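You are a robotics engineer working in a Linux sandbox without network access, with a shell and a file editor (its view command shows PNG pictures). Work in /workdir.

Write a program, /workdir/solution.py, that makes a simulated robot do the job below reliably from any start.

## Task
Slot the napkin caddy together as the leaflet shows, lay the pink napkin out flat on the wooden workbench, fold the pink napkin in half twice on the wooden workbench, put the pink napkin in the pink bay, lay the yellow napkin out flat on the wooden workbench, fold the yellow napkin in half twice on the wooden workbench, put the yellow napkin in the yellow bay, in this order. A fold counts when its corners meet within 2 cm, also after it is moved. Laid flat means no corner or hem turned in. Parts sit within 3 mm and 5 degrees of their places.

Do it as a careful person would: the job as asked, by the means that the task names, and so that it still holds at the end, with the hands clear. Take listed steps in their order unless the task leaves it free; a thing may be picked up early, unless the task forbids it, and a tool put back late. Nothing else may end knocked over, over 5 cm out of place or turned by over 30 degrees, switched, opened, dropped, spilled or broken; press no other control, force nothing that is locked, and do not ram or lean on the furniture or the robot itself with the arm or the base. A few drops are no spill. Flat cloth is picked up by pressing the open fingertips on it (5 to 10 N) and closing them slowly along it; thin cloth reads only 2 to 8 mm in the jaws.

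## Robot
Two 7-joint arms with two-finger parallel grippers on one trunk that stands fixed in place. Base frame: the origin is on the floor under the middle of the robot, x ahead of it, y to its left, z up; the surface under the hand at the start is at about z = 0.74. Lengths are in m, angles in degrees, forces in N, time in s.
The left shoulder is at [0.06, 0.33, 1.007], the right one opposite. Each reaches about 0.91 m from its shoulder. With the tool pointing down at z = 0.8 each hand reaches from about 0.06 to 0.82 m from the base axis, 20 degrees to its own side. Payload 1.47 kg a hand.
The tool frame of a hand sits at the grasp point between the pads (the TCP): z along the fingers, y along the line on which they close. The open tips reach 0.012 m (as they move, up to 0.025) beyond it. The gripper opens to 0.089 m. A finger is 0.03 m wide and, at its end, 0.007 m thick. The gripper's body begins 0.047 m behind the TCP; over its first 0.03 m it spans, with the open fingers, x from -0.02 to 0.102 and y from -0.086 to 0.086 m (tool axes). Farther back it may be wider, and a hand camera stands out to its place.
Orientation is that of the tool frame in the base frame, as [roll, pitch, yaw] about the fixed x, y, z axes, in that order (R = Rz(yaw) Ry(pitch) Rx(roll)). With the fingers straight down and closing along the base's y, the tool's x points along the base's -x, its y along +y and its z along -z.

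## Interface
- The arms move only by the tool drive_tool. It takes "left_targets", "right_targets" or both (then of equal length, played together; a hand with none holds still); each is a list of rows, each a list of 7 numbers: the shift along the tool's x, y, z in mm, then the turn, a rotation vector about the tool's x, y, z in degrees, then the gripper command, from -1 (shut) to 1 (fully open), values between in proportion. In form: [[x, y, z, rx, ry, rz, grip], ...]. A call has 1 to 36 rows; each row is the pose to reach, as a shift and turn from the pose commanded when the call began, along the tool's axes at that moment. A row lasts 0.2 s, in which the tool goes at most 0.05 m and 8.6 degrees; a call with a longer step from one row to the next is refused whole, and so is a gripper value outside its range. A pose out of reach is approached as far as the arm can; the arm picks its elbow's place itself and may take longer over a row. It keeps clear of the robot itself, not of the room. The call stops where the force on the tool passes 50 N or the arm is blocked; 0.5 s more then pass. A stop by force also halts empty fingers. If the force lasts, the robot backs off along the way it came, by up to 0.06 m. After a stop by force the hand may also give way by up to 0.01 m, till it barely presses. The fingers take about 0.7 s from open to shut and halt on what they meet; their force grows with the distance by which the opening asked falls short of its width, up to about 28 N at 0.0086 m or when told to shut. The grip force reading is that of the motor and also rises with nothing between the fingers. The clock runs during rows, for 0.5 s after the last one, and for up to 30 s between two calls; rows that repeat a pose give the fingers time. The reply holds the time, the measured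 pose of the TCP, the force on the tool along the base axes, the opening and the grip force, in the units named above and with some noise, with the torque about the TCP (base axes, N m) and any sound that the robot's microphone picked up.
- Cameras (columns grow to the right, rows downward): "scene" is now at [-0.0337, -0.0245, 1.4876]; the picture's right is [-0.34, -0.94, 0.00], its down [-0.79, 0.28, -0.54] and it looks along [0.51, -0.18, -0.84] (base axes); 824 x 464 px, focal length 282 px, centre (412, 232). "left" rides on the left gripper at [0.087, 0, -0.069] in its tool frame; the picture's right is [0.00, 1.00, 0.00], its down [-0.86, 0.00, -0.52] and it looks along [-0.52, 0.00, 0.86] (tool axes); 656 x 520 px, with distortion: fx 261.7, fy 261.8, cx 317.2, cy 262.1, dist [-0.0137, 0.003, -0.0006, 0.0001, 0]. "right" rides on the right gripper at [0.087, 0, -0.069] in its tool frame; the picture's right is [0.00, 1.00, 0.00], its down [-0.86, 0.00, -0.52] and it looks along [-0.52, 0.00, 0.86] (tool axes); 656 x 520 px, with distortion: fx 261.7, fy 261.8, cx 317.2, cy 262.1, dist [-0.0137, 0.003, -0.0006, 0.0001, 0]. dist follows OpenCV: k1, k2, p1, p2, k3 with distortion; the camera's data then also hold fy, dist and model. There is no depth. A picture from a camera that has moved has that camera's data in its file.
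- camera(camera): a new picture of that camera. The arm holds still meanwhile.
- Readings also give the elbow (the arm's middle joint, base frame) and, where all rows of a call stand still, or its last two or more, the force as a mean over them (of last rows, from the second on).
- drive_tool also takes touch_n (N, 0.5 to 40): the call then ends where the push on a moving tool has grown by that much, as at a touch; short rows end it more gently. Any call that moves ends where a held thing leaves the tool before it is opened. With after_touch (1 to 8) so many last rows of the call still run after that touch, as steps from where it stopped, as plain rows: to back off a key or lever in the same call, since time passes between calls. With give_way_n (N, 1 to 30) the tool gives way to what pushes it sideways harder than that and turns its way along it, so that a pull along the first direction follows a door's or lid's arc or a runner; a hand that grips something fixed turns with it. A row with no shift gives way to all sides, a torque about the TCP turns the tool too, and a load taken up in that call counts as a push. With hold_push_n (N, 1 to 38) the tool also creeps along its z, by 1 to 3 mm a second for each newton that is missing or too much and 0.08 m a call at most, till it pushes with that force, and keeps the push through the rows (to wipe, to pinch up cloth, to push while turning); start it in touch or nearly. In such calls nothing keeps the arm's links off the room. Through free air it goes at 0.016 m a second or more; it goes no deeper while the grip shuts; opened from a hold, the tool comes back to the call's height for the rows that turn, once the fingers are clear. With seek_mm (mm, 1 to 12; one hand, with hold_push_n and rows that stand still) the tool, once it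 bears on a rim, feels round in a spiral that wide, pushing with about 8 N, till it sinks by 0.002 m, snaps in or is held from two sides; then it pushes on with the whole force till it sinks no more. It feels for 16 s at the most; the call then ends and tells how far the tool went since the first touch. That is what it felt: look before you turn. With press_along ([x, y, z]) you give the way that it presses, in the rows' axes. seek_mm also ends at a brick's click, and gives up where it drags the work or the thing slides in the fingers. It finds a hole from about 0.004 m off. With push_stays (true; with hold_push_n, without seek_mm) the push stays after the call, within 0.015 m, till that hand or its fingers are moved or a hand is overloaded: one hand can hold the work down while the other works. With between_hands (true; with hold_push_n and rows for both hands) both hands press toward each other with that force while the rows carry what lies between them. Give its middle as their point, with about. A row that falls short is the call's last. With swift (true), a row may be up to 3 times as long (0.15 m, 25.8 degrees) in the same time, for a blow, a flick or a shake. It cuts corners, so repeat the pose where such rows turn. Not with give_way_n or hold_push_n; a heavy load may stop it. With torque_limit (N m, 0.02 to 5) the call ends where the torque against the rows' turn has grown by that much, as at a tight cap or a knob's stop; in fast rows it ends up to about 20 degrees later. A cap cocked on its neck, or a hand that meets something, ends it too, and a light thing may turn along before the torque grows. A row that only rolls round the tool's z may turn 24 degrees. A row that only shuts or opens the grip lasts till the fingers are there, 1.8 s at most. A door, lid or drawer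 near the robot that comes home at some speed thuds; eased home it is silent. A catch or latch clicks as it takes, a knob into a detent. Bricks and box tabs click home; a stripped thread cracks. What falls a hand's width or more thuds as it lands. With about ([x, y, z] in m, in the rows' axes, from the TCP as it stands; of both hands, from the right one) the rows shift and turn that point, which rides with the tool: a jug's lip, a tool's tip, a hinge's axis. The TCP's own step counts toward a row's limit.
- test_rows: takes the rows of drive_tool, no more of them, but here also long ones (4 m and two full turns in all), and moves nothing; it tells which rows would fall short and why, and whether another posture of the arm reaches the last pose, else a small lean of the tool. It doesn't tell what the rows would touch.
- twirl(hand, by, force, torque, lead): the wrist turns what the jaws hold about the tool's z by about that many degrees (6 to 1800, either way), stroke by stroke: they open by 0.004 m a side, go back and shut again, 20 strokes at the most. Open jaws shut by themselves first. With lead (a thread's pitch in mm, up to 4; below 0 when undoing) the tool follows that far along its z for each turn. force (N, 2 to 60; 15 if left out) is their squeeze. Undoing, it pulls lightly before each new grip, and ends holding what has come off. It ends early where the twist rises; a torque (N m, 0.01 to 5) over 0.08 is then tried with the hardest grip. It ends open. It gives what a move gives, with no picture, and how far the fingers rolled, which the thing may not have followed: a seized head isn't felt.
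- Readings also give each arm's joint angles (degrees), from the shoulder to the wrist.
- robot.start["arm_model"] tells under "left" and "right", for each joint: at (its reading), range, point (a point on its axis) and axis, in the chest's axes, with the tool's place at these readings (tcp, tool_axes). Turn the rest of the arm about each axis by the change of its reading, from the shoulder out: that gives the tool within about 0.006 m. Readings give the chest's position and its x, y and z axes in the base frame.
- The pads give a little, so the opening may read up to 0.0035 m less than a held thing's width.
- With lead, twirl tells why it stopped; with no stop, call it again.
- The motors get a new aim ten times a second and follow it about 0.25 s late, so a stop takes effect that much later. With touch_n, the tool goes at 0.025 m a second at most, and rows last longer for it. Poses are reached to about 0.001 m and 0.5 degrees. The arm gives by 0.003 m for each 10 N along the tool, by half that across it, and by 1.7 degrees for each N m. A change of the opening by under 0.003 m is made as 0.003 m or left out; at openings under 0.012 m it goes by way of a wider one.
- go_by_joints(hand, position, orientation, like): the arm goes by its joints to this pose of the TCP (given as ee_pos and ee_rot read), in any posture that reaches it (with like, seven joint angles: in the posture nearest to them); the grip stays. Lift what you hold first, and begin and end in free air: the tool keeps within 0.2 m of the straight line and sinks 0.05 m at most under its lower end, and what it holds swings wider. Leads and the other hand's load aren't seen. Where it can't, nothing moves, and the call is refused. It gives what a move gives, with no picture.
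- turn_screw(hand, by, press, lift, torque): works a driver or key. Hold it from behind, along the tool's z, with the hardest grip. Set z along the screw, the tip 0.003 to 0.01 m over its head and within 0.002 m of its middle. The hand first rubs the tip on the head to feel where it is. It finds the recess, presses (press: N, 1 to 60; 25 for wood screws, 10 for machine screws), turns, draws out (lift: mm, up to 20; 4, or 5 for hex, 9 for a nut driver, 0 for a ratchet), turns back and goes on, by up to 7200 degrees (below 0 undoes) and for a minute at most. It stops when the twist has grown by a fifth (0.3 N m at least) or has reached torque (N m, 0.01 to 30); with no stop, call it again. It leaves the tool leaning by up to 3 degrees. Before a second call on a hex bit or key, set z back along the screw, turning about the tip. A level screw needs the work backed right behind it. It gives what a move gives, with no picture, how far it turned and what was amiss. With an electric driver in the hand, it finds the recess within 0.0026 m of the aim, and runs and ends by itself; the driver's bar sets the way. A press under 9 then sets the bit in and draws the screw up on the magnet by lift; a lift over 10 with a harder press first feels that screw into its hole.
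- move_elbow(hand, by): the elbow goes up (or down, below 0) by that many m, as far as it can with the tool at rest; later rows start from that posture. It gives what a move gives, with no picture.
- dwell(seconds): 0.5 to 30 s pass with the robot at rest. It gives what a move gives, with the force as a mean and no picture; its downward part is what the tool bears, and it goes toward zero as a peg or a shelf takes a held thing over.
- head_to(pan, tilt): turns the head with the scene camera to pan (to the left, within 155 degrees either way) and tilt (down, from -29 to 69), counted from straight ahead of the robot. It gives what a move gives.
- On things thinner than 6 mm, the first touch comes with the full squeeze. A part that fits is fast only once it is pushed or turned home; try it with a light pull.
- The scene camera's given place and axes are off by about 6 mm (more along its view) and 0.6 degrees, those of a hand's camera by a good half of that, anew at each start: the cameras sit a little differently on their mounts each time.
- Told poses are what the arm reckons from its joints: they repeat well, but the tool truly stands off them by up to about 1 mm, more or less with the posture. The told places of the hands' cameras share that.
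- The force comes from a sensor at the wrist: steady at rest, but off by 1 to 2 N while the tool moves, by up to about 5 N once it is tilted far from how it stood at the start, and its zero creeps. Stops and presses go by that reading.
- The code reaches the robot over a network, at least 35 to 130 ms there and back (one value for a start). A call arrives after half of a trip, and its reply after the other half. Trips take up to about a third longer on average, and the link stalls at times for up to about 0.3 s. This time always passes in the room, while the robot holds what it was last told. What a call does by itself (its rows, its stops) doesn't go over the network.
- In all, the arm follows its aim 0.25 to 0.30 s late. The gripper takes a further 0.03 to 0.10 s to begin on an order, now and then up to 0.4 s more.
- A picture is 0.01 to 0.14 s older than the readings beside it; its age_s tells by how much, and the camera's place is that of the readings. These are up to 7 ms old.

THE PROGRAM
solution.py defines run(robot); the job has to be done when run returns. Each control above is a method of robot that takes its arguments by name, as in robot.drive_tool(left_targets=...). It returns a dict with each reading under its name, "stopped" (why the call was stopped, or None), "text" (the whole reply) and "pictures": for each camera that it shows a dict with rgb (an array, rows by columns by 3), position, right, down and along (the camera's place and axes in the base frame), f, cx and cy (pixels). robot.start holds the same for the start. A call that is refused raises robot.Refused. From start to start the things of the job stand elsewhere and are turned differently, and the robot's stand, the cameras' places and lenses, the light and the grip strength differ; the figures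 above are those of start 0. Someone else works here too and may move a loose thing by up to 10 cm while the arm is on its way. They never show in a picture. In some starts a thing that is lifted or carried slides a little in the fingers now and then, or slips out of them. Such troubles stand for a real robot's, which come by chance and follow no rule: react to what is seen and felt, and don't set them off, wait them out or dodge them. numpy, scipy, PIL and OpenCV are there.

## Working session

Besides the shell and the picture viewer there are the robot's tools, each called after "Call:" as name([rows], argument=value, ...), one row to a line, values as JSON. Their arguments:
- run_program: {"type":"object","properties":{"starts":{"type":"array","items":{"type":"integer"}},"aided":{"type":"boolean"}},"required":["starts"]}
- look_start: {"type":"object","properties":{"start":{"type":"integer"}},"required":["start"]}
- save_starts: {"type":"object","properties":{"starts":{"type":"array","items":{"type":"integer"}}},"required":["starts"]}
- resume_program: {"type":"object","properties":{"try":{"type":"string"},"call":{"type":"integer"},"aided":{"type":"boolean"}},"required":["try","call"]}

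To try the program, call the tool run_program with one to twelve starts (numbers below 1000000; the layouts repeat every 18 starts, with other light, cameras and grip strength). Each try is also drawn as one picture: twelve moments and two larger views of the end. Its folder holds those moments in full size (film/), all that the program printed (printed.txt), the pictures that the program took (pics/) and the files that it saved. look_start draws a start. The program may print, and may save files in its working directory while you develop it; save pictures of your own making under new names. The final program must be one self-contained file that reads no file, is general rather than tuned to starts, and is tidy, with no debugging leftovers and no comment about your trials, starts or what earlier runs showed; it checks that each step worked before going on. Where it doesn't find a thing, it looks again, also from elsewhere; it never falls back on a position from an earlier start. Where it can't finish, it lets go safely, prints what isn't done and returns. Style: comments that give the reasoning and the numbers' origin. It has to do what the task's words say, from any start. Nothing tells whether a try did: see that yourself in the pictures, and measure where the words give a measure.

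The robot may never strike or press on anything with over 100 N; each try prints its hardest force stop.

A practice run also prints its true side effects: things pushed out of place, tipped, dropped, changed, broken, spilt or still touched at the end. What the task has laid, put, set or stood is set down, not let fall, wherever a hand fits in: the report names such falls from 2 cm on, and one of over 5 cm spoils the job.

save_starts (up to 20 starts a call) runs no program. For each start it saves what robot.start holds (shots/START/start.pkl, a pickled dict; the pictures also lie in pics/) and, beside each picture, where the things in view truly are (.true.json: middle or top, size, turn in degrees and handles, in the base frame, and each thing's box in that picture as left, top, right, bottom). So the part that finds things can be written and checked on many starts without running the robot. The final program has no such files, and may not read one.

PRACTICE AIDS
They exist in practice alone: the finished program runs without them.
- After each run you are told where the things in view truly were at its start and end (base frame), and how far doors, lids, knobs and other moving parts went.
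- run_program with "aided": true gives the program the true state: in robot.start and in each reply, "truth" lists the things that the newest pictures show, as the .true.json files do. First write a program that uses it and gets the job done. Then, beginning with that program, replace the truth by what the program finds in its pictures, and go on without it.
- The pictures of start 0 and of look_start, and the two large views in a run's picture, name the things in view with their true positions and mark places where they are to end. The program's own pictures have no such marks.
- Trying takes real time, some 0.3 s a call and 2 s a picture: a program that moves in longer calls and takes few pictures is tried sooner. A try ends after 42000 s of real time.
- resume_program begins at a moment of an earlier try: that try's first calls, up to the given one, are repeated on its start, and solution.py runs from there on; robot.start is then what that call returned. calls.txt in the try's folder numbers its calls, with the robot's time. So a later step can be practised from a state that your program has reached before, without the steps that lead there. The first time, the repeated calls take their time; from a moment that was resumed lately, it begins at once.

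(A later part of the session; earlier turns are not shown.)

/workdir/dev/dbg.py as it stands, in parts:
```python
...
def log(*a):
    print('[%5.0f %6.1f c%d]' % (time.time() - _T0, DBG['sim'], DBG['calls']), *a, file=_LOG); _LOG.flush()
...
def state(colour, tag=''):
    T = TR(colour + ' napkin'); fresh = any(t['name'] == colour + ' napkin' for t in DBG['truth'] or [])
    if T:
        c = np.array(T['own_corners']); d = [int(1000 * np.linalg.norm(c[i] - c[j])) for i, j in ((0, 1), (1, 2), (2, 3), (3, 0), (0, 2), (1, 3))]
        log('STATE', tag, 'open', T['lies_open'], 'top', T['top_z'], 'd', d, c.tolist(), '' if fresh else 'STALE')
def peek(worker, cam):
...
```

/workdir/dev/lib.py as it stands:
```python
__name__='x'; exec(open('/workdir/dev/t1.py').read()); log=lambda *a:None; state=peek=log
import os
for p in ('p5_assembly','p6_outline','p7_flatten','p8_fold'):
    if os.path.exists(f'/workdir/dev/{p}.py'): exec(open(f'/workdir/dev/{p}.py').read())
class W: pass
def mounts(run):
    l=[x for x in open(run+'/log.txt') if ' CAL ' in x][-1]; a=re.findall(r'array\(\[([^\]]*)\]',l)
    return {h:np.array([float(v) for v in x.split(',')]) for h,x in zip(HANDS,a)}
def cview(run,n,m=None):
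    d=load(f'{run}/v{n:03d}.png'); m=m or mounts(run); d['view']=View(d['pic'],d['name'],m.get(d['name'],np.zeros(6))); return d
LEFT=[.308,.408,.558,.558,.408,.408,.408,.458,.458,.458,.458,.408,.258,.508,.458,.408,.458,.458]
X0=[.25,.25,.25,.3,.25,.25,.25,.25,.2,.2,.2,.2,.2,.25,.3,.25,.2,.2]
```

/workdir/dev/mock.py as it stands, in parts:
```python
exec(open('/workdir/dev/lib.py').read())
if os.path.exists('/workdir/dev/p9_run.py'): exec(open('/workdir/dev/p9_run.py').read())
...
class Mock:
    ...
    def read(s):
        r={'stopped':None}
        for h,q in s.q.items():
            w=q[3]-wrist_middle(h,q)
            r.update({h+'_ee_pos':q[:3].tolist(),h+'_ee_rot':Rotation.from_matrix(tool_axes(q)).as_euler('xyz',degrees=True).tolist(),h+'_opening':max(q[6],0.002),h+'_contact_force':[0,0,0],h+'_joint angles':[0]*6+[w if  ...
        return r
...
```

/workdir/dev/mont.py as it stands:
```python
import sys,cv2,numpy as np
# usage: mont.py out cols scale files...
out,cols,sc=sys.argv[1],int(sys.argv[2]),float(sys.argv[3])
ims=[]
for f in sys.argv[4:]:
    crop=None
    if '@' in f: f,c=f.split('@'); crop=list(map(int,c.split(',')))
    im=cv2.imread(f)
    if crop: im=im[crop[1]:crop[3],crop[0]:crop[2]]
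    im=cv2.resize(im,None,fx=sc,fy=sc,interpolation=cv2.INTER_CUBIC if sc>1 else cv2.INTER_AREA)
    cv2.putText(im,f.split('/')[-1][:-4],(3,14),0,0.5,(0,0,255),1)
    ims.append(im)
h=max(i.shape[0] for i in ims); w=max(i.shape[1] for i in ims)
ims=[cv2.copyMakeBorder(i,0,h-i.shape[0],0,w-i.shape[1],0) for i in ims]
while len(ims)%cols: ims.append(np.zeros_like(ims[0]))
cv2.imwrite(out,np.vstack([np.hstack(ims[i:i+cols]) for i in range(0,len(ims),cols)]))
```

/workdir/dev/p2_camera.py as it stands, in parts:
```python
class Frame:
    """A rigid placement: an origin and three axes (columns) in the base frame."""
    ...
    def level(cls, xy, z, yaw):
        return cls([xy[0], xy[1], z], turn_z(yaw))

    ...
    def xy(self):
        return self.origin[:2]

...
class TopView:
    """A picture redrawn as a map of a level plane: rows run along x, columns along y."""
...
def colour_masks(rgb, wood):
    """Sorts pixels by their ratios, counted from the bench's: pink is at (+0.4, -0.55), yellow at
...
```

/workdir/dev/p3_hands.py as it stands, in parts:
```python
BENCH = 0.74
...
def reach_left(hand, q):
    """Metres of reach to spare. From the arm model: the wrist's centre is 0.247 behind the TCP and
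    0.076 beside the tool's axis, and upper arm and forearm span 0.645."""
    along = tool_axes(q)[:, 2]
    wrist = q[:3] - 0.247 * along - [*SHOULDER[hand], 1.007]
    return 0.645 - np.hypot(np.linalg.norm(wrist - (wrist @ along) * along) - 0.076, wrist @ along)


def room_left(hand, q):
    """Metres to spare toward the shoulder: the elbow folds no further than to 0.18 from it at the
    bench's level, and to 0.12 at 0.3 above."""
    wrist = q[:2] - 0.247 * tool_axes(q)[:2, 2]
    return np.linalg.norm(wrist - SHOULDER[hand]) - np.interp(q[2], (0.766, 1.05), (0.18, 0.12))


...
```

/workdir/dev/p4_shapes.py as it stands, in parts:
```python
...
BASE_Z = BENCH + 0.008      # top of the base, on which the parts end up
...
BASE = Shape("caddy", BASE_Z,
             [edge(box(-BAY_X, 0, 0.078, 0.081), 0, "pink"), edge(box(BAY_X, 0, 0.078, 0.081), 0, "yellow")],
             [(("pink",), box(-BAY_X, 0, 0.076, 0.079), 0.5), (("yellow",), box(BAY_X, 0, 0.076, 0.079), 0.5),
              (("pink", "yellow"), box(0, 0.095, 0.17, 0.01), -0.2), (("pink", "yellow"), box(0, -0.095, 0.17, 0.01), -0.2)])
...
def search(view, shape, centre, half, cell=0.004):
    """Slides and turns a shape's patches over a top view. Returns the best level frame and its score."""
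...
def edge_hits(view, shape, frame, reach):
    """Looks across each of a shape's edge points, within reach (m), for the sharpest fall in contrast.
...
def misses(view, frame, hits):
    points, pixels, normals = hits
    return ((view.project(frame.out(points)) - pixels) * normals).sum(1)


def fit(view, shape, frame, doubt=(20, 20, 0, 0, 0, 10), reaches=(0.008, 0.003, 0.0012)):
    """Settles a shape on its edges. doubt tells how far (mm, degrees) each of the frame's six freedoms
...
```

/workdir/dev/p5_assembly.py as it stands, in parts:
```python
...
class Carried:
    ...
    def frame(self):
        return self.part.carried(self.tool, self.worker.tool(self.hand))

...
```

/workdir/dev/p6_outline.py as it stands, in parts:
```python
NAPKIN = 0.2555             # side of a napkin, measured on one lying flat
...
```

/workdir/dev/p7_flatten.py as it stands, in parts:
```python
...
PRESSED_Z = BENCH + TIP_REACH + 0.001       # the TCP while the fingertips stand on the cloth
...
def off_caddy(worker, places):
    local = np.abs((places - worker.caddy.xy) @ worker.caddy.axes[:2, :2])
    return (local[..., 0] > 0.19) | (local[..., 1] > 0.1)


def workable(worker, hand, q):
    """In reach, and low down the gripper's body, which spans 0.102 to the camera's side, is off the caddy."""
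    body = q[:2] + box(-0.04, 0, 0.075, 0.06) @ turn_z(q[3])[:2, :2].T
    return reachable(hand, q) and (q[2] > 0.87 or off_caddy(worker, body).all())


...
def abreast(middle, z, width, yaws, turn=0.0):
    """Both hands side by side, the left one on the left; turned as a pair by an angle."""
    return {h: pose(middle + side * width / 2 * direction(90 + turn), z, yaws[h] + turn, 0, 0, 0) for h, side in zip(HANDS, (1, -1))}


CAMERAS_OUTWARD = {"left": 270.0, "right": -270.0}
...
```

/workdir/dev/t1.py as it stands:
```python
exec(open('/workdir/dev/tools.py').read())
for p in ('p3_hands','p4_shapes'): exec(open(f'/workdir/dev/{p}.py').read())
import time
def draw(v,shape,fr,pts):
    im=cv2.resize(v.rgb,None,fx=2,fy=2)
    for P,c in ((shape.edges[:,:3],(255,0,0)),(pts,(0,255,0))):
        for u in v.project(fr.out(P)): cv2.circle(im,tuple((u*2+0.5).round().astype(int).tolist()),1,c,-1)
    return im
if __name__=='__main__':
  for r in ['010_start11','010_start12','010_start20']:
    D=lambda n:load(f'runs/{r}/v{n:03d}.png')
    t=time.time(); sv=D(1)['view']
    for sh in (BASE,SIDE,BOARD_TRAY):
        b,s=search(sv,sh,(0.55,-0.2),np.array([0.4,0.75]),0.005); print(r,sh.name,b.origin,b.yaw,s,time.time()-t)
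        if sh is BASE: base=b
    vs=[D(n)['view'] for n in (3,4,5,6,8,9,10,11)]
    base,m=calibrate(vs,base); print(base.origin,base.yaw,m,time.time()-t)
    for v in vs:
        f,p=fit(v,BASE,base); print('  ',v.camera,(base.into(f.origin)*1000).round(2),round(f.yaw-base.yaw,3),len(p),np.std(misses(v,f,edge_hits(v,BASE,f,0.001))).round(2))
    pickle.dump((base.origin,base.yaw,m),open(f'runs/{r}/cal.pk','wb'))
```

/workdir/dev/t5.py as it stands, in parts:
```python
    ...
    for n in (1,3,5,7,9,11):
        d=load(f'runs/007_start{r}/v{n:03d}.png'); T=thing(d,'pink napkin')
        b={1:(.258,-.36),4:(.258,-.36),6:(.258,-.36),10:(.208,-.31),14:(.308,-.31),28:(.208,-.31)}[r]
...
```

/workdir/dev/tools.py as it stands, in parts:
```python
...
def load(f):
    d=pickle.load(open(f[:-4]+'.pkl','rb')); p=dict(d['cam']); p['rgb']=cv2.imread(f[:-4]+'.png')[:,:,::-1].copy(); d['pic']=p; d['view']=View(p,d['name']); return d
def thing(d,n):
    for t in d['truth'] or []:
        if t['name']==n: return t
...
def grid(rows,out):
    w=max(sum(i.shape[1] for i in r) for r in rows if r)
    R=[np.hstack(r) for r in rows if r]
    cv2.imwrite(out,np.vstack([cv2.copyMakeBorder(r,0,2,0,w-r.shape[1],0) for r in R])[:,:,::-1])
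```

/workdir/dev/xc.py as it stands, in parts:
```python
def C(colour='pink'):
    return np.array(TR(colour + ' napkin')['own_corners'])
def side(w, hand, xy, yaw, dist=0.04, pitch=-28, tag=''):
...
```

```bash
cd /workdir; cat > dev/sum.py <<'E'
import sys,re
# sum.py runs... : one compact line per run
for r in sys.argv[1:]:
    out=[]; pic=''
    for l in open(r+'/log.txt'):
        m=re.match(r'\[[^\]]*c(\d+)\] (.*)',l)
        if not m: continue
        c,t=m.groups(); w=t.split()
        if not w: continue
        if w[0]=='pic': pic=str(int(w[1][1:]))
        elif w[0]=='STATE':
            if w[1]=='seen': out.append('\n  v%s c%s %s'%(pic,c,w[5]))
            elif w[1]!='peek':
                d=re.search(r' d (\[[^\]]*\])',t).group(1); out.append('**%s %s'%(w[1],d.replace(' ','')))
        elif w[0]=='RECT':
            a=re.findall(r'-?[\d.]+',t[4:]); a=[float(x) for x in a]
            if a[3]>110 and a[4]>110 and max(a[5:9])<31: out.append('R(y%.0f %.0fx%.0f g%s b%.0f d%.0f)'%(a[2],a[3],a[4],'/'.join('%.0f'%g for g in a[5:9]),a[9],a[10]))
        elif w[0]=='PAIR': out.append('%.1f'%float(w[1]))
        elif w[0]=='TWO': out.append(w[1][:4]+'%+.0f'%float(w[-1]))
        elif w[0]=='ONE': out.append('ONE')
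        elif w[0] in('PINCH','LIP','OVER','FACE','WIDTH'):
            a=re.findall(r'\d\.\d+',t); out.append(w[0][0].lower()+','.join('%.0f'%(float(x)*(1000 if float(x)>0.1 else 10000)) for x in a))
        elif w[0]=='SPACE': a=re.findall(r'-?\d\.\d+',t); out.append('SPACE '+' '.join('%.3f'%float(x) for x in a[:4]))
        elif w[0] in('IRON','DRAG','SPOILT','FAILED','BAY','NOTE'): out.append(t[:60] if w[0] in('SPOILT','FAILED','NOTE') else w[0])
        elif w[0]=='EDGE': out.append('over%.0f'%(1000*float(w[-1])))
        elif w[0]=='CAL': out.append('CAL%.1f'%float(w[-1]))
        if re.search(r'50 N|blocked|short',t): out.append('!!c%s %s'%(c,t[-70:]))
    print('==',r,' '.join(out).replace('\n ',' |'))
E
python3 dev/sum.py runs/048_*
```

```text
== runs/048_start73 CAL0.6 SPACE 0.249 0.549 0.069 0.408  | v16 c57 0.35 DRAG  | v17 c64 0.31  | v19 c70 0.44 R(y11 173x156 g12/31/29/10 b38 d22) 1.6 FLIP-28 p0,24 p0,24 p0,24  | v20 c95 0.45 R(y31 178x164 g5/21/20/10 b16 d17) 0.2 ONE p18  | v21 c109 0.45 0.8 STRA-15 p24,32 w255,24,32  | v22 c127 0.46 R(y6 151x214 g30/20/24/8 b56 d41) 1.2 FLIP+43 p7,21 w256,7,21  | v23 c146 0.47 0.0 ONE p21  | v24 c160 0.45 0.0 ONE p18  | v25 c174 0.53 0.0 ONE p21  | v26 c188 0.6 1.4 FLIP+17 p21,24 w240,21,24  | v27 c206 0.73 R(y-16 183x200 g0/2/1/4 b35 d16) 2.0 FLIP-16 p21,10 w160,18,10  | v28 c225 0.74 R(y1 252x194 g5/8/6/3 b10 d16) 2.5 STRA+89 p84,21 w218,84,21  | v29 c244 0.96 R(y-1 251x255 g6/2/3/8 b3 d6) 2.6 FLIP-0 p18,21 w212,18,21  | v30 c262 0.89 R(y-2 231x257 g4/9/6/1 b11 d18) IRON  | v31 c275 0.92 R(y-5 246x253 g4/4/31/1 b8 d28) 2.3 FLIP-4 p18,18 w218,18,18  | v32 c294 0.98 R(y2 254x255 g4/1/4/9 b3 d6) IRON  | v33 c307 0.98 R(y3 254x255 g4/4/4/8 b4 d5) IRON  | v34 c320 0.96 R(y2 253x254 g4/1/5/9 b4 d6) IRON  | v35 c333 0.97 R(y4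 252x255 g2/1/5/6 b4 d5) **FLAT [250,254,248,244,356,349] l0,28  | v36 c348 0.97 R(y6 250x254 g2/5/5/6 b6 d5) SPOILT the first fold of the pink napkin is uneven
== runs/048_start74 CAL0.5 SPACE 0.249 0.549 0.219 0.560  | v16 c57 0.21  | v18 c63 0.25 0.0 ONE p20  | v19 c76 0.66 R(y2 154x186 g26/29/1/15 b68 d15) 1.8 STRA-26 p20,17 w218,20,17  | v20 c95 0.88 R(y-7 225x254 g3/13/0/3 b19 d13) 2.5 FLIP-11 p20,20 w220,20,20  | v21 c113 0.96 R(y0 244x253 g8/1/1/5 b2 d6) IRON  | v22 c126 0.98 R(y0 250x254 g8/1/1/6 b7 d6) **FLAT [250,252,243,243,355,342] l17,17  | v23 c141 0.5 R(y1 126x257 g3/2/5/2 b6 d3) **FOLD1 [3,253,13,243,254,242]  | v24 c148 0.49 R(y0 126x252 g0/2/4/1 b7 d3) over19 f20  | v25 c161 0.26 R(y-1 129x130 g3/4/2/0 b3 d4) **FOLD2 [2,4,14,16,5,17]  | v26 c169 0.25 R(y0 131x129 g5/1/2/3 b3 d4) over20 f32 o32,32 BAY **INBAY [2,5,22,21,5,23]
== runs/048_start75 CAL0.5 SPACE 0.299 0.586 0.219 0.561  | v16 c57 0.21  | v18 c63 0.24 R(y30 142x114 g18/10/14/10 b17 d23) 0.0 ONE p24  | v19 c77 0.43 1.2 FLIP-3 p4,32 p4,32 p4,32  | v20 c103 0.36 1.0 ONE p24  | v21 c118 0.38 1.3 STRA-24 p92,19 w200,92,19  | v22 c137 0.85 R(y-3 225x246 g4/1/2/4 b8 d6) 2.5 FLIP-3 p19,24 w220,19,24  | v23 c155 0.94 R(y0 244x254 g7/2/4/3 b2 d7) IRON  | v24 c168 0.95 R(y1 250x253 g8/2/1/4 b6 d8) **FLAT [256,233,240,251,341,350] l16,0  | v25 c184 0.94 R(y0 249x254 g6/1/1/3 b6 d7) SPOILT the first fold of the pink napkin is uneven
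== runs/048_start77 CALinf CALinf CALinf FAILED the hand cameras could not be calibrated
== runs/048_start80 CAL0.6 FAILED no room was found on the bench to spread a napkin
== runs/048_start83 CAL0.5 SPACE 0.199 0.499 0.075 0.412  | v16 c57 0.3 DRAG  | v17 c64 0.3 DRAG  | v18 c71 0.29 DRAG  | v19 c78 0.3  | v21 c84 0.21 0.0 ONE p24  | v22 c97 0.53 0.0 ONE p18  | v23 c110 0.63 2.4 STRA-22 p77,21 w222,24,21  | v24 c128 0.98 R(y1 253x253 g2/4/2/14 b4 d9) 2.4 STRA-0 p21,21 w226,21,21  | v25 c147 0.97 R(y2 248x254 g3/0/0/14 b4 d9) 2.2 STRA+1 p21,21 w232,21,21  | v26 c166 0.98 R(y0 250x254 g2/1/1/14 b4 d9) 2.5 FLIP+89 p24,18 w216,24,18  | v27 c184 0.98 R(y1 254x255 g3/4/6/12 b2 d10) IRON  | v28 c197 0.98 R(y1 256x255 g4/1/1/12 b2 d9) IRON  | v29 c210 0.99 R(y-0 257x254 g4/1/1/13 b4 d10) IRON  | v30 c223 1.0 R(y2 256x255 g3/1/1/5 b3 d4) **FLAT [251,241,256,256,355,354] l18,0  | v31 c237 0.99 R(y2 257x256 g2/3/2/5 b5 d4) SPOILT the first fold of the pink napkin is uneven
== runs/048_start84 CAL0.6 SPACE 0.195 0.495 -0.055 0.262  | v16 c56 0.22  | v18 c62 0.31 1.0 ONE p19  | v19 c76 0.55 0.9 STRA-13 p29,24 w218,29,24  | v20 c95 0.88 R(y-7 228x253 g3/11/6/4 b12 d15) 2.5 FLIP-9 p0,19 p0,19 !!c110 s are from after the stop); the commanded pose is now the measured one p0,19  | v21 c120 0.86 R(y-7 227x253 g10/12/5/7 b11 d16) IRON  | v22 c133 0.87 R(y-10 226x252 g7/3/3/7 b12 d12) IRON  | v23 c146 0.84 R(y-15 221x252 g8/0/7/6 b18 d13) 2.5 FLIP-16 p19,19 w220,19,19  | v24 c164 0.93 R(y0 246x253 g10/3/2/8 b2 d8) IRON  | v25 c177 0.96 R(y3 249x254 g10/1/2/9 b6 d9) IRON  | v26 c190 0.97 R(y4 254x254 g10/0/4/9 b2 d8) IRON  | v27 c203 0.98 R(y-0 254x256 g4/1/5/5 b2 d4) **FLAT [250,254,242,251,354,350] l17,17  | v28 c218 0.51 R(y1 126x258 g1/3/4/0 b6 d3) **FOLD1 [7,252,5,253,253,252]  | v29 c225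 0.51 R(y0 127x255 g1/1/4/1 b6 d4) over22 f24  | v30 c237 0.27 R(y-0 129x131 g4/2/2/2 b1 d3) **FOLD2 [13,4,2,13,13,2]  | v31 c245 0.25 R(y0 131x129 g2/2/1/4 b1 d2) over18 f31 o31,31 BAY **INBAY [11,3,5,13,13,3]
== runs/048_start86 CAL0.4 SPACE 0.301 0.601 0.120 0.459  | v16 c57 0.25  | v18 c63 0.36 0.0 ONE p21  | v19 c77 0.61 1.2 STRA-31 p24,21 w201,24,21  | v20 c96 0.92 R(y-5 237x254 g2/18/8/3 b6 d14) 2.5 FLIP-7 p21,0 p21,0 p21,0  | v21 c121 0.91 R(y-5 238x253 g4/18/9/6 b6 d14) IRON  | v22 c134 0.92 R(y3 241x254 g2/20/11/6 b9 d21) IRON  | v23 c147 0.92 R(y-1 246x252 g3/22/29/6 b6 d28) IRON  | v24 c160 0.95 R(y-2 249x253 g1/19/14/3 b4 d15) 2.6 FLIP-4 p21,0 p21,3 p21,0  | v25 c186 0.69 R(y-17 198x238 g26/26/12/0 b22 d30) 0.0 ONE p0 p0 p0  | v26 c210 0.65 0.4 FLIP+20 p27,81 w255,27,72  | v27 c228 0.46 R(y-4 148x208 g17/8/2/26 b50 d41) 1.8 FLIP+42 p39,27 w213,39,27  | v28 c247 0.46 R(y-12 177x146 g5/14/21/0 b91 d26) 0.8 ONE p36  | v29 c261 0.46 0.9 STRA-9 p15,24 w207,15,24  | v30 c280 0.78 R(y5 236x209 g1/1/4/6 b24 d16) 1.9 STRA+6 p15,27 w219,15,24  | v31 c299 0.89 R(y7 243x240 g2/2/3/8 b8 d9) 2.4 FLIP+8 p24,24 w209,24,24  | v32 c317 0.91 R(y3 243x246 g11/0/1/6 b6 d8) IRON  | v33 c330 0.92 R(y1 245x245 g11/1/1/7 b9 d10) IRON  | v34 c343 0.93 R(y0 252x244 g10/1/1/6 b6 d9) IRON  | v35 c356 0.94 R(y-9 250x247 g6/1/2/6 b8 d7) 2.6 STRA-11 p15,21 w209,15,21  | v36 c375 0.92 R(y-3 246x245 g8/3/3/6 b9 d8) 2.2 STRA-1 p69,21 w218,69,21  | v37 c394 0.93 R(y-1 249x245 g9/3/3/6 b9 d7) 2.4 STRA-0 p21,21 w211,21,21 FAILED the pink napkin could not be laid flat
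```

```bash
cd /workdir; python3 dev/mont.py dev/v.png 4 0.62 runs/048_start77/v00[2-9].png runs/048_start77/v01[0-2].png runs/048_start80/v014.png runs/048_start86/v014.png runs/048_start84/v014.png runs/048_start73/v014.png runs/048_start75/v014.png; grep -E 'EDGES' runs/048_start80/log.txt
```

```text
[  149   79.9 c51] EDGES (array([ 0.197 , -0.2307]), array([-1.    ,  0.0005])) (array([0.3883, 0.4573]), array([0., 1.]))
[  176   95.9 c61] EDGES (array([ 0.199 , -0.0601]), array([-1., -0.])) (array([0.5599, 0.4593]), array([-0.006,  1.   ]))
[  205  111.7 c71] EDGES (array([ 0.197 , -0.2962]), array([-1.    ,  0.0031])) (array([0.4698, 0.4571]), array([-0.,  1.]))
```

View /workdir/dev/v.png

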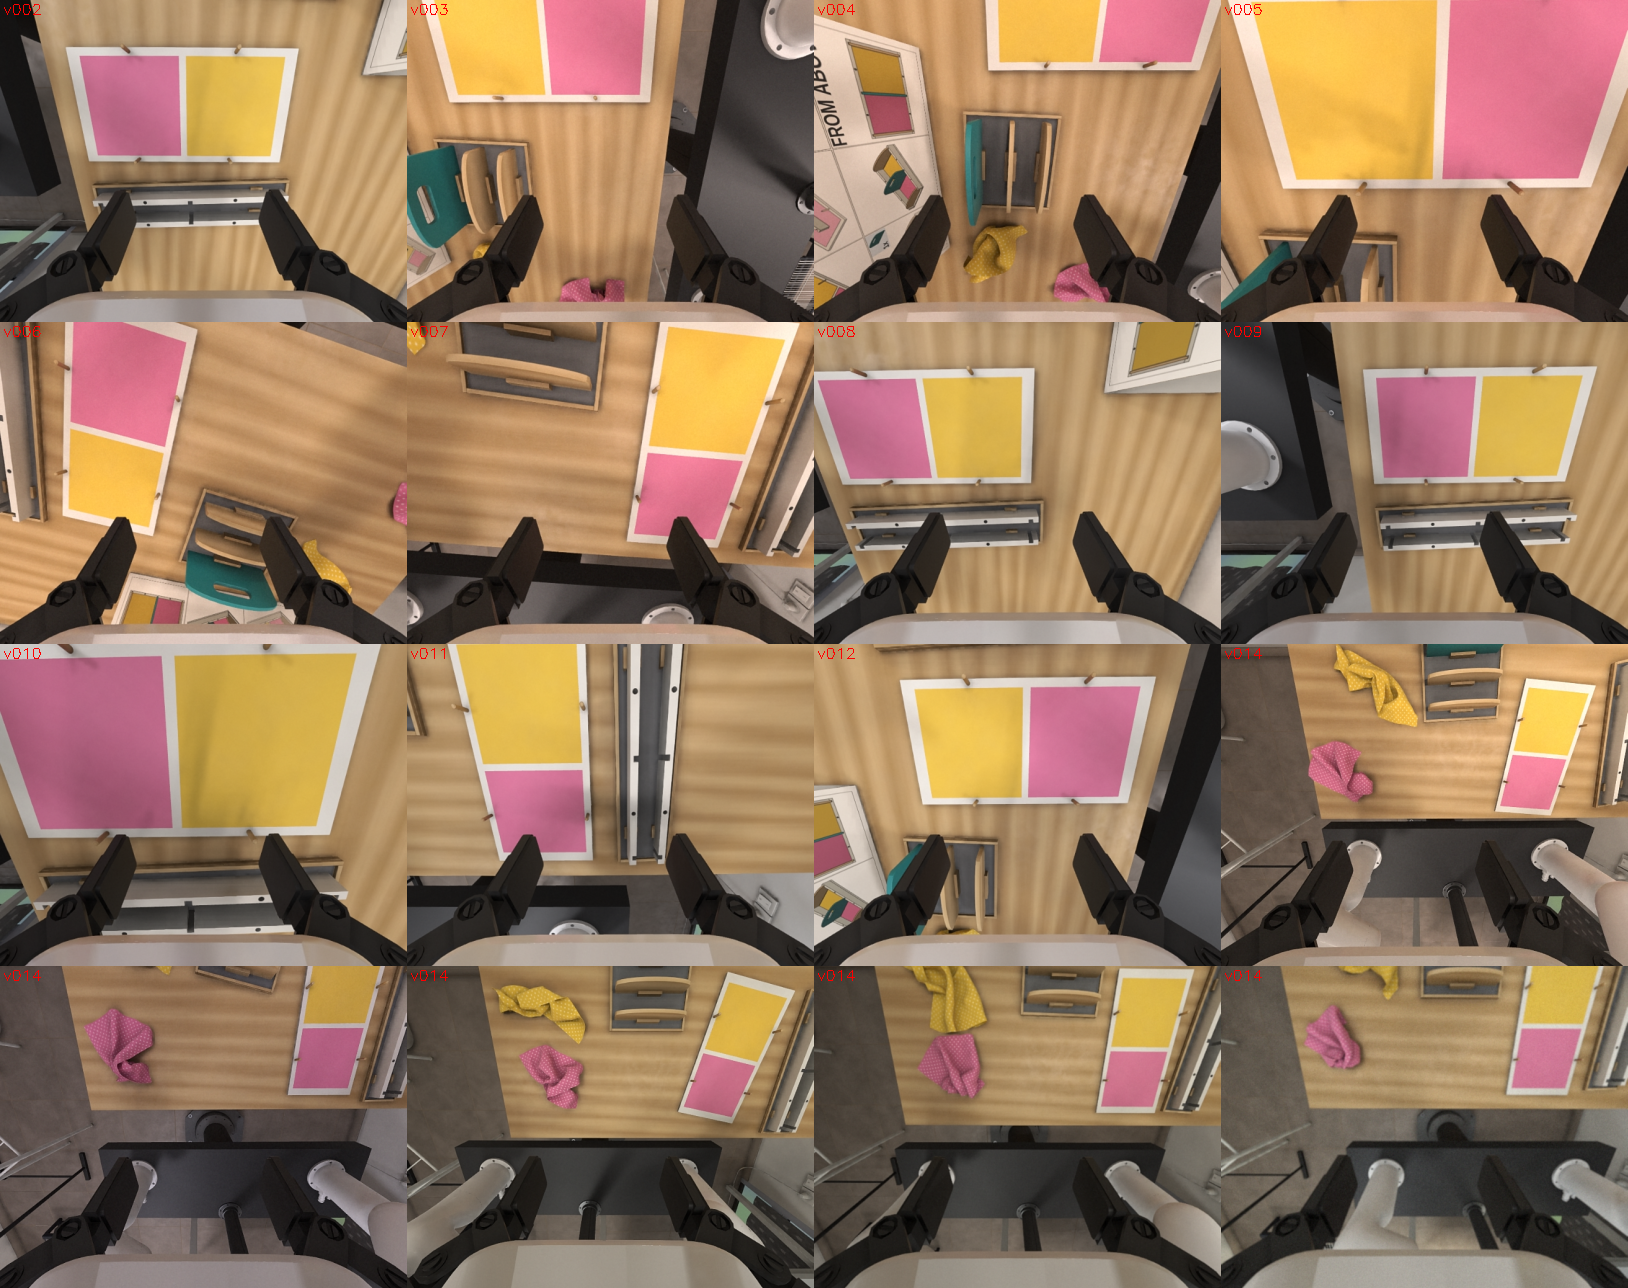

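```bash
cd /workdir; cat > /tmp/a.py <<'E'
exec(open('/workdir/dev/lib.py').read())
r='runs/048_start77'; base=Frame.level((0.473,-0.29),BASE_Z,0)
for n in range(3,13):
    v=load(f'{r}/v{n:03d}.png')['view']
    own,_=fit(v,BASE,base,(20,20,5,1,1,10),(0.02,0.008,0.003)); f=edge_hits(v,BASE,own,0.0015); print(n,(np.abs(misses(v,own,f))<0.8).sum(),end='; ')
print()
for s,cx,cy,yaw in ((80,0.398,-0.217,-5),(86,0.523,-0.24,0),(84,0.448,-0.416,-12),(73,0.473,-0.29,0),(75,0.523,-0.14,0)):
    r=f'runs/048_start{s}'; v=cview(r,14)['view']; w=W(); w.caddy=Frame.level((cx,cy),BASE_Z,yaw); xy=np.array([0.4,cy+0.36])
    top=TopView(v,xy,np.array([0.3,0.48]),BENCH,0.002); near=X0[s%18]; left=LEFT[s%18]; xs,ys=top.grid[...,0],top.grid[...,1]
    g=colour_masks(top.rgb,top.wood)['grey']&top.seen&(xs>near+0.02)&(ys<left-0.02)&off_caddy(w,top.grid); fl=ndimage.binary_opening(g,iterations=3)
    im=top.rgb.copy(); im[g]=(0,0,255); im[fl]=(0,255,0); cv2.imwrite(f'/tmp/t{s}.png',im[::-1,::-1,::-1])
    if s==80:
        for y in np.arange(xy[1]-0.1,left-0.148,0.02):
            st=[abreast(np.array([x,y]),z,0.22,CAMERAS_OUTWARD) for x,z in ((near-0.03,0.93),(near+0.02,PRESSED_Z),(near+NAPKIN,PRESSED_Z))]
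            print(round(y,3),[(round(room_left('left',q['left']),3),round(reach_left('right',q['right']),3),workable(w,'right',q['right'])) for q in st])
E
python3 /tmp/a.py; python3 dev/mont.py dev/v.png 3 1.2 /tmp/t80.png /tmp/t86.png /tmp/t84.png /tmp/t73.png /tmp/t75.png
```

```text
3 210; 4 155; 5 232; 6 284; 7 295; 8 316; 9 316; 10 301; 11 263; 12 316; 
0.043 [(np.float64(0.063), np.float64(0.376), np.True_), (np.float64(0.059), np.float64(0.413), np.False_), (np.float64(0.253), np.float64(0.246), np.False_)]
0.063 [(np.float64(0.046), np.float64(0.361), np.True_), (np.float64(0.044), np.float64(0.396), np.False_), (np.float64(0.246), np.float64(0.235), np.False_)]
0.083 [(np.float64(0.03), np.float64(0.346), np.True_), (np.float64(0.031), np.float64(0.378), np.False_), (np.float64(0.239), np.float64(0.223), np.False_)]
0.103 [(np.float64(0.015), np.float64(0.33), np.True_), (np.float64(0.018), np.float64(0.36), np.False_), (np.float64(0.232), np.float64(0.21), np.False_)]
0.123 [(np.float64(0.001), np.float64(0.314), np.True_), (np.float64(0.007), np.float64(0.342), np.True_), (np.float64(0.227), np.float64(0.197), np.True_)]
0.143 [(np.float64(-0.011), np.float64(0.297), np.True_), (np.float64(-0.002), np.float64(0.324), np.True_), (np.float64(0.223), np.float64(0.184), np.True_)]
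0.163 [(np.float64(-0.021), np.float64(0.28), np.True_), (np.float64(-0.01), np.float64(0.306), np.True_), (np.float64(0.22), np.float64(0.17), np.True_)]
0.183 [(np.float64(-0.029), np.float64(0.263), np.True_), (np.float64(-0.016), np.float64(0.287), np.True_), (np.float64(0.217), np.float64(0.156), np.True_)]
0.203 [(np.float64(-0.034), np.float64(0.246), np.True_), (np.float64(-0.019), np.float64(0.269), np.True_), (np.float64(0.216), np.float64(0.142), np.True_)]
0.223 [(np.float64(-0.035), np.float64(0.228), np.True_), (np.float64(-0.02), np.float64(0.25), np.True_), (np.float64(0.216), np.float64(0.127), np.True_)]
0.243 [(np.float64(-0.033), np.float64(0.21), np.True_), (np.float64(-0.018), np.float64(0.231), np.True_), (np.float64(0.216), np.float64(0.112), np.True_)]
0.263 [(np.float64(-0.027), np.float64(0.192), np.True_), (np.float64(-0.014), np.float64(0.212), np.True_), (np.float64(0.218), np.float64(0.097), np.True_)]
0.283 [(np.float64(-0.019), np.float64(0.174), np.True_), (np.float64(-0.008), np.float64(0.193), np.True_), (np.float64(0.22), np.float64(0.081), np.True_)]
0.303 [(np.float64(-0.008), np.float64(0.156), np.False_), (np.float64(0.0), np.float64(0.174), np.True_), (np.float64(0.224), np.float64(0.065), np.True_)]
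```

View /workdir/dev/v.png

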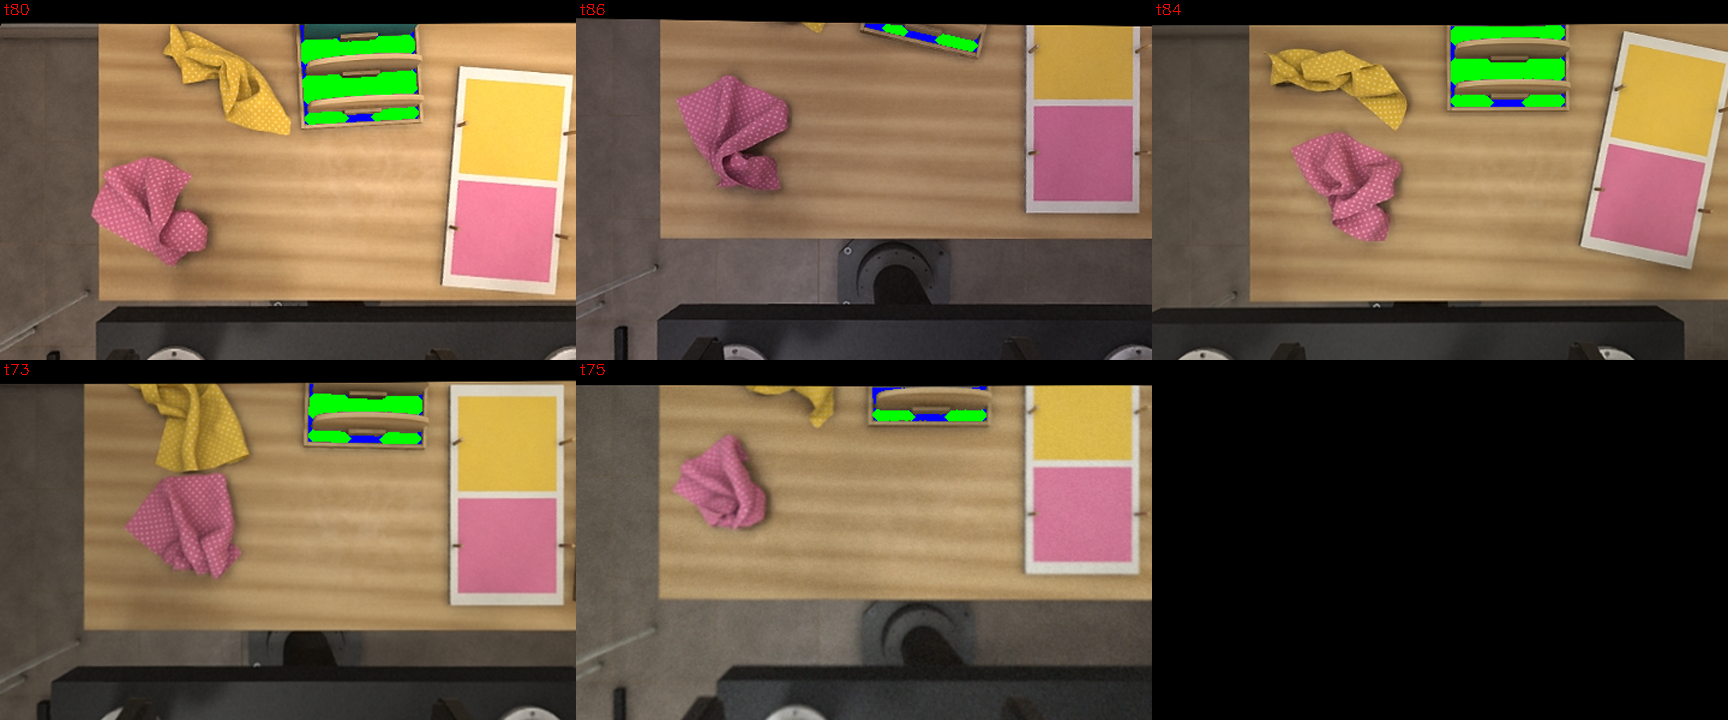

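```bash
cd /workdir; cat > dev/sh2.py <<'E'
exec(open('/workdir/dev/lib.py').read())
# sh2.py px colour run:a,b,c-d ... : top views with true corners and their heights (mm)
px=int(sys.argv[1]); name=sys.argv[2]+' napkin'; ims=[]
for a in sys.argv[3:]:
    r,ns=a.split(':'); r='/workdir/runs/'+r.replace('_','_start'); m=mounts(r) if ' CAL ' in open(r+'/log.txt').read() else {'x':0}
    for part in ns.split(','):
        lo,hi=(part.split('-')*2)[:2]
        for n in range(int(lo),int(hi)+1):
            d=cview(r,n,m); T=thing(d,name); v=d['view']
            if T is None or np.linalg.norm(v.frame.origin-T['centre'])<0.22 or T['top_z']>0.84: im=cv2.resize(v.rgb[20:480,88:548],(px,px))
            else:
                c=np.array(T['own_corners']); half=max(0.11,np.abs(c[:,:2]-T['centre'][:2]).max()+0.035)
                t=TopView(v,T['centre'],half,0.742,2*half/px); im=cv2.resize(np.ascontiguousarray(t.rgb[::-1,::-1]),(px,px))
                for i,p in enumerate(c):
                    u=tuple(int(k) for k in (px-(p[:2]-t.corner)/t.cell)[::-1]); cv2.circle(im,u,2,(0,0,255),-1); cv2.putText(im,'%d:%d'%(i,round((p[2]-0.741)*1000)),(min(u[0],px-40),u[1]-4),0,0.42,(0,0,255),1)
            cv2.putText(im,'%s v%d %s'%(a.split(':')[0][-3:],n,T and T['lies_open']),(2,px-4),0,0.45,(0,255,0),1); ims.append(im)
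n=1800//px; grid([ims[i:i+n] for i in range(0,len(ims),n)],'/workdir/dev/v.png')
E
python3 dev/sh2.py 300 pink 048_73:29-32,35,36 048_75:22-25 048_74:21,22 048_83:24,26,27,29-31 048_86:20,21,23,24,25,31,32,35,36,37 048_84:20,21,24,25,26,27
```

```text
(no output)
```

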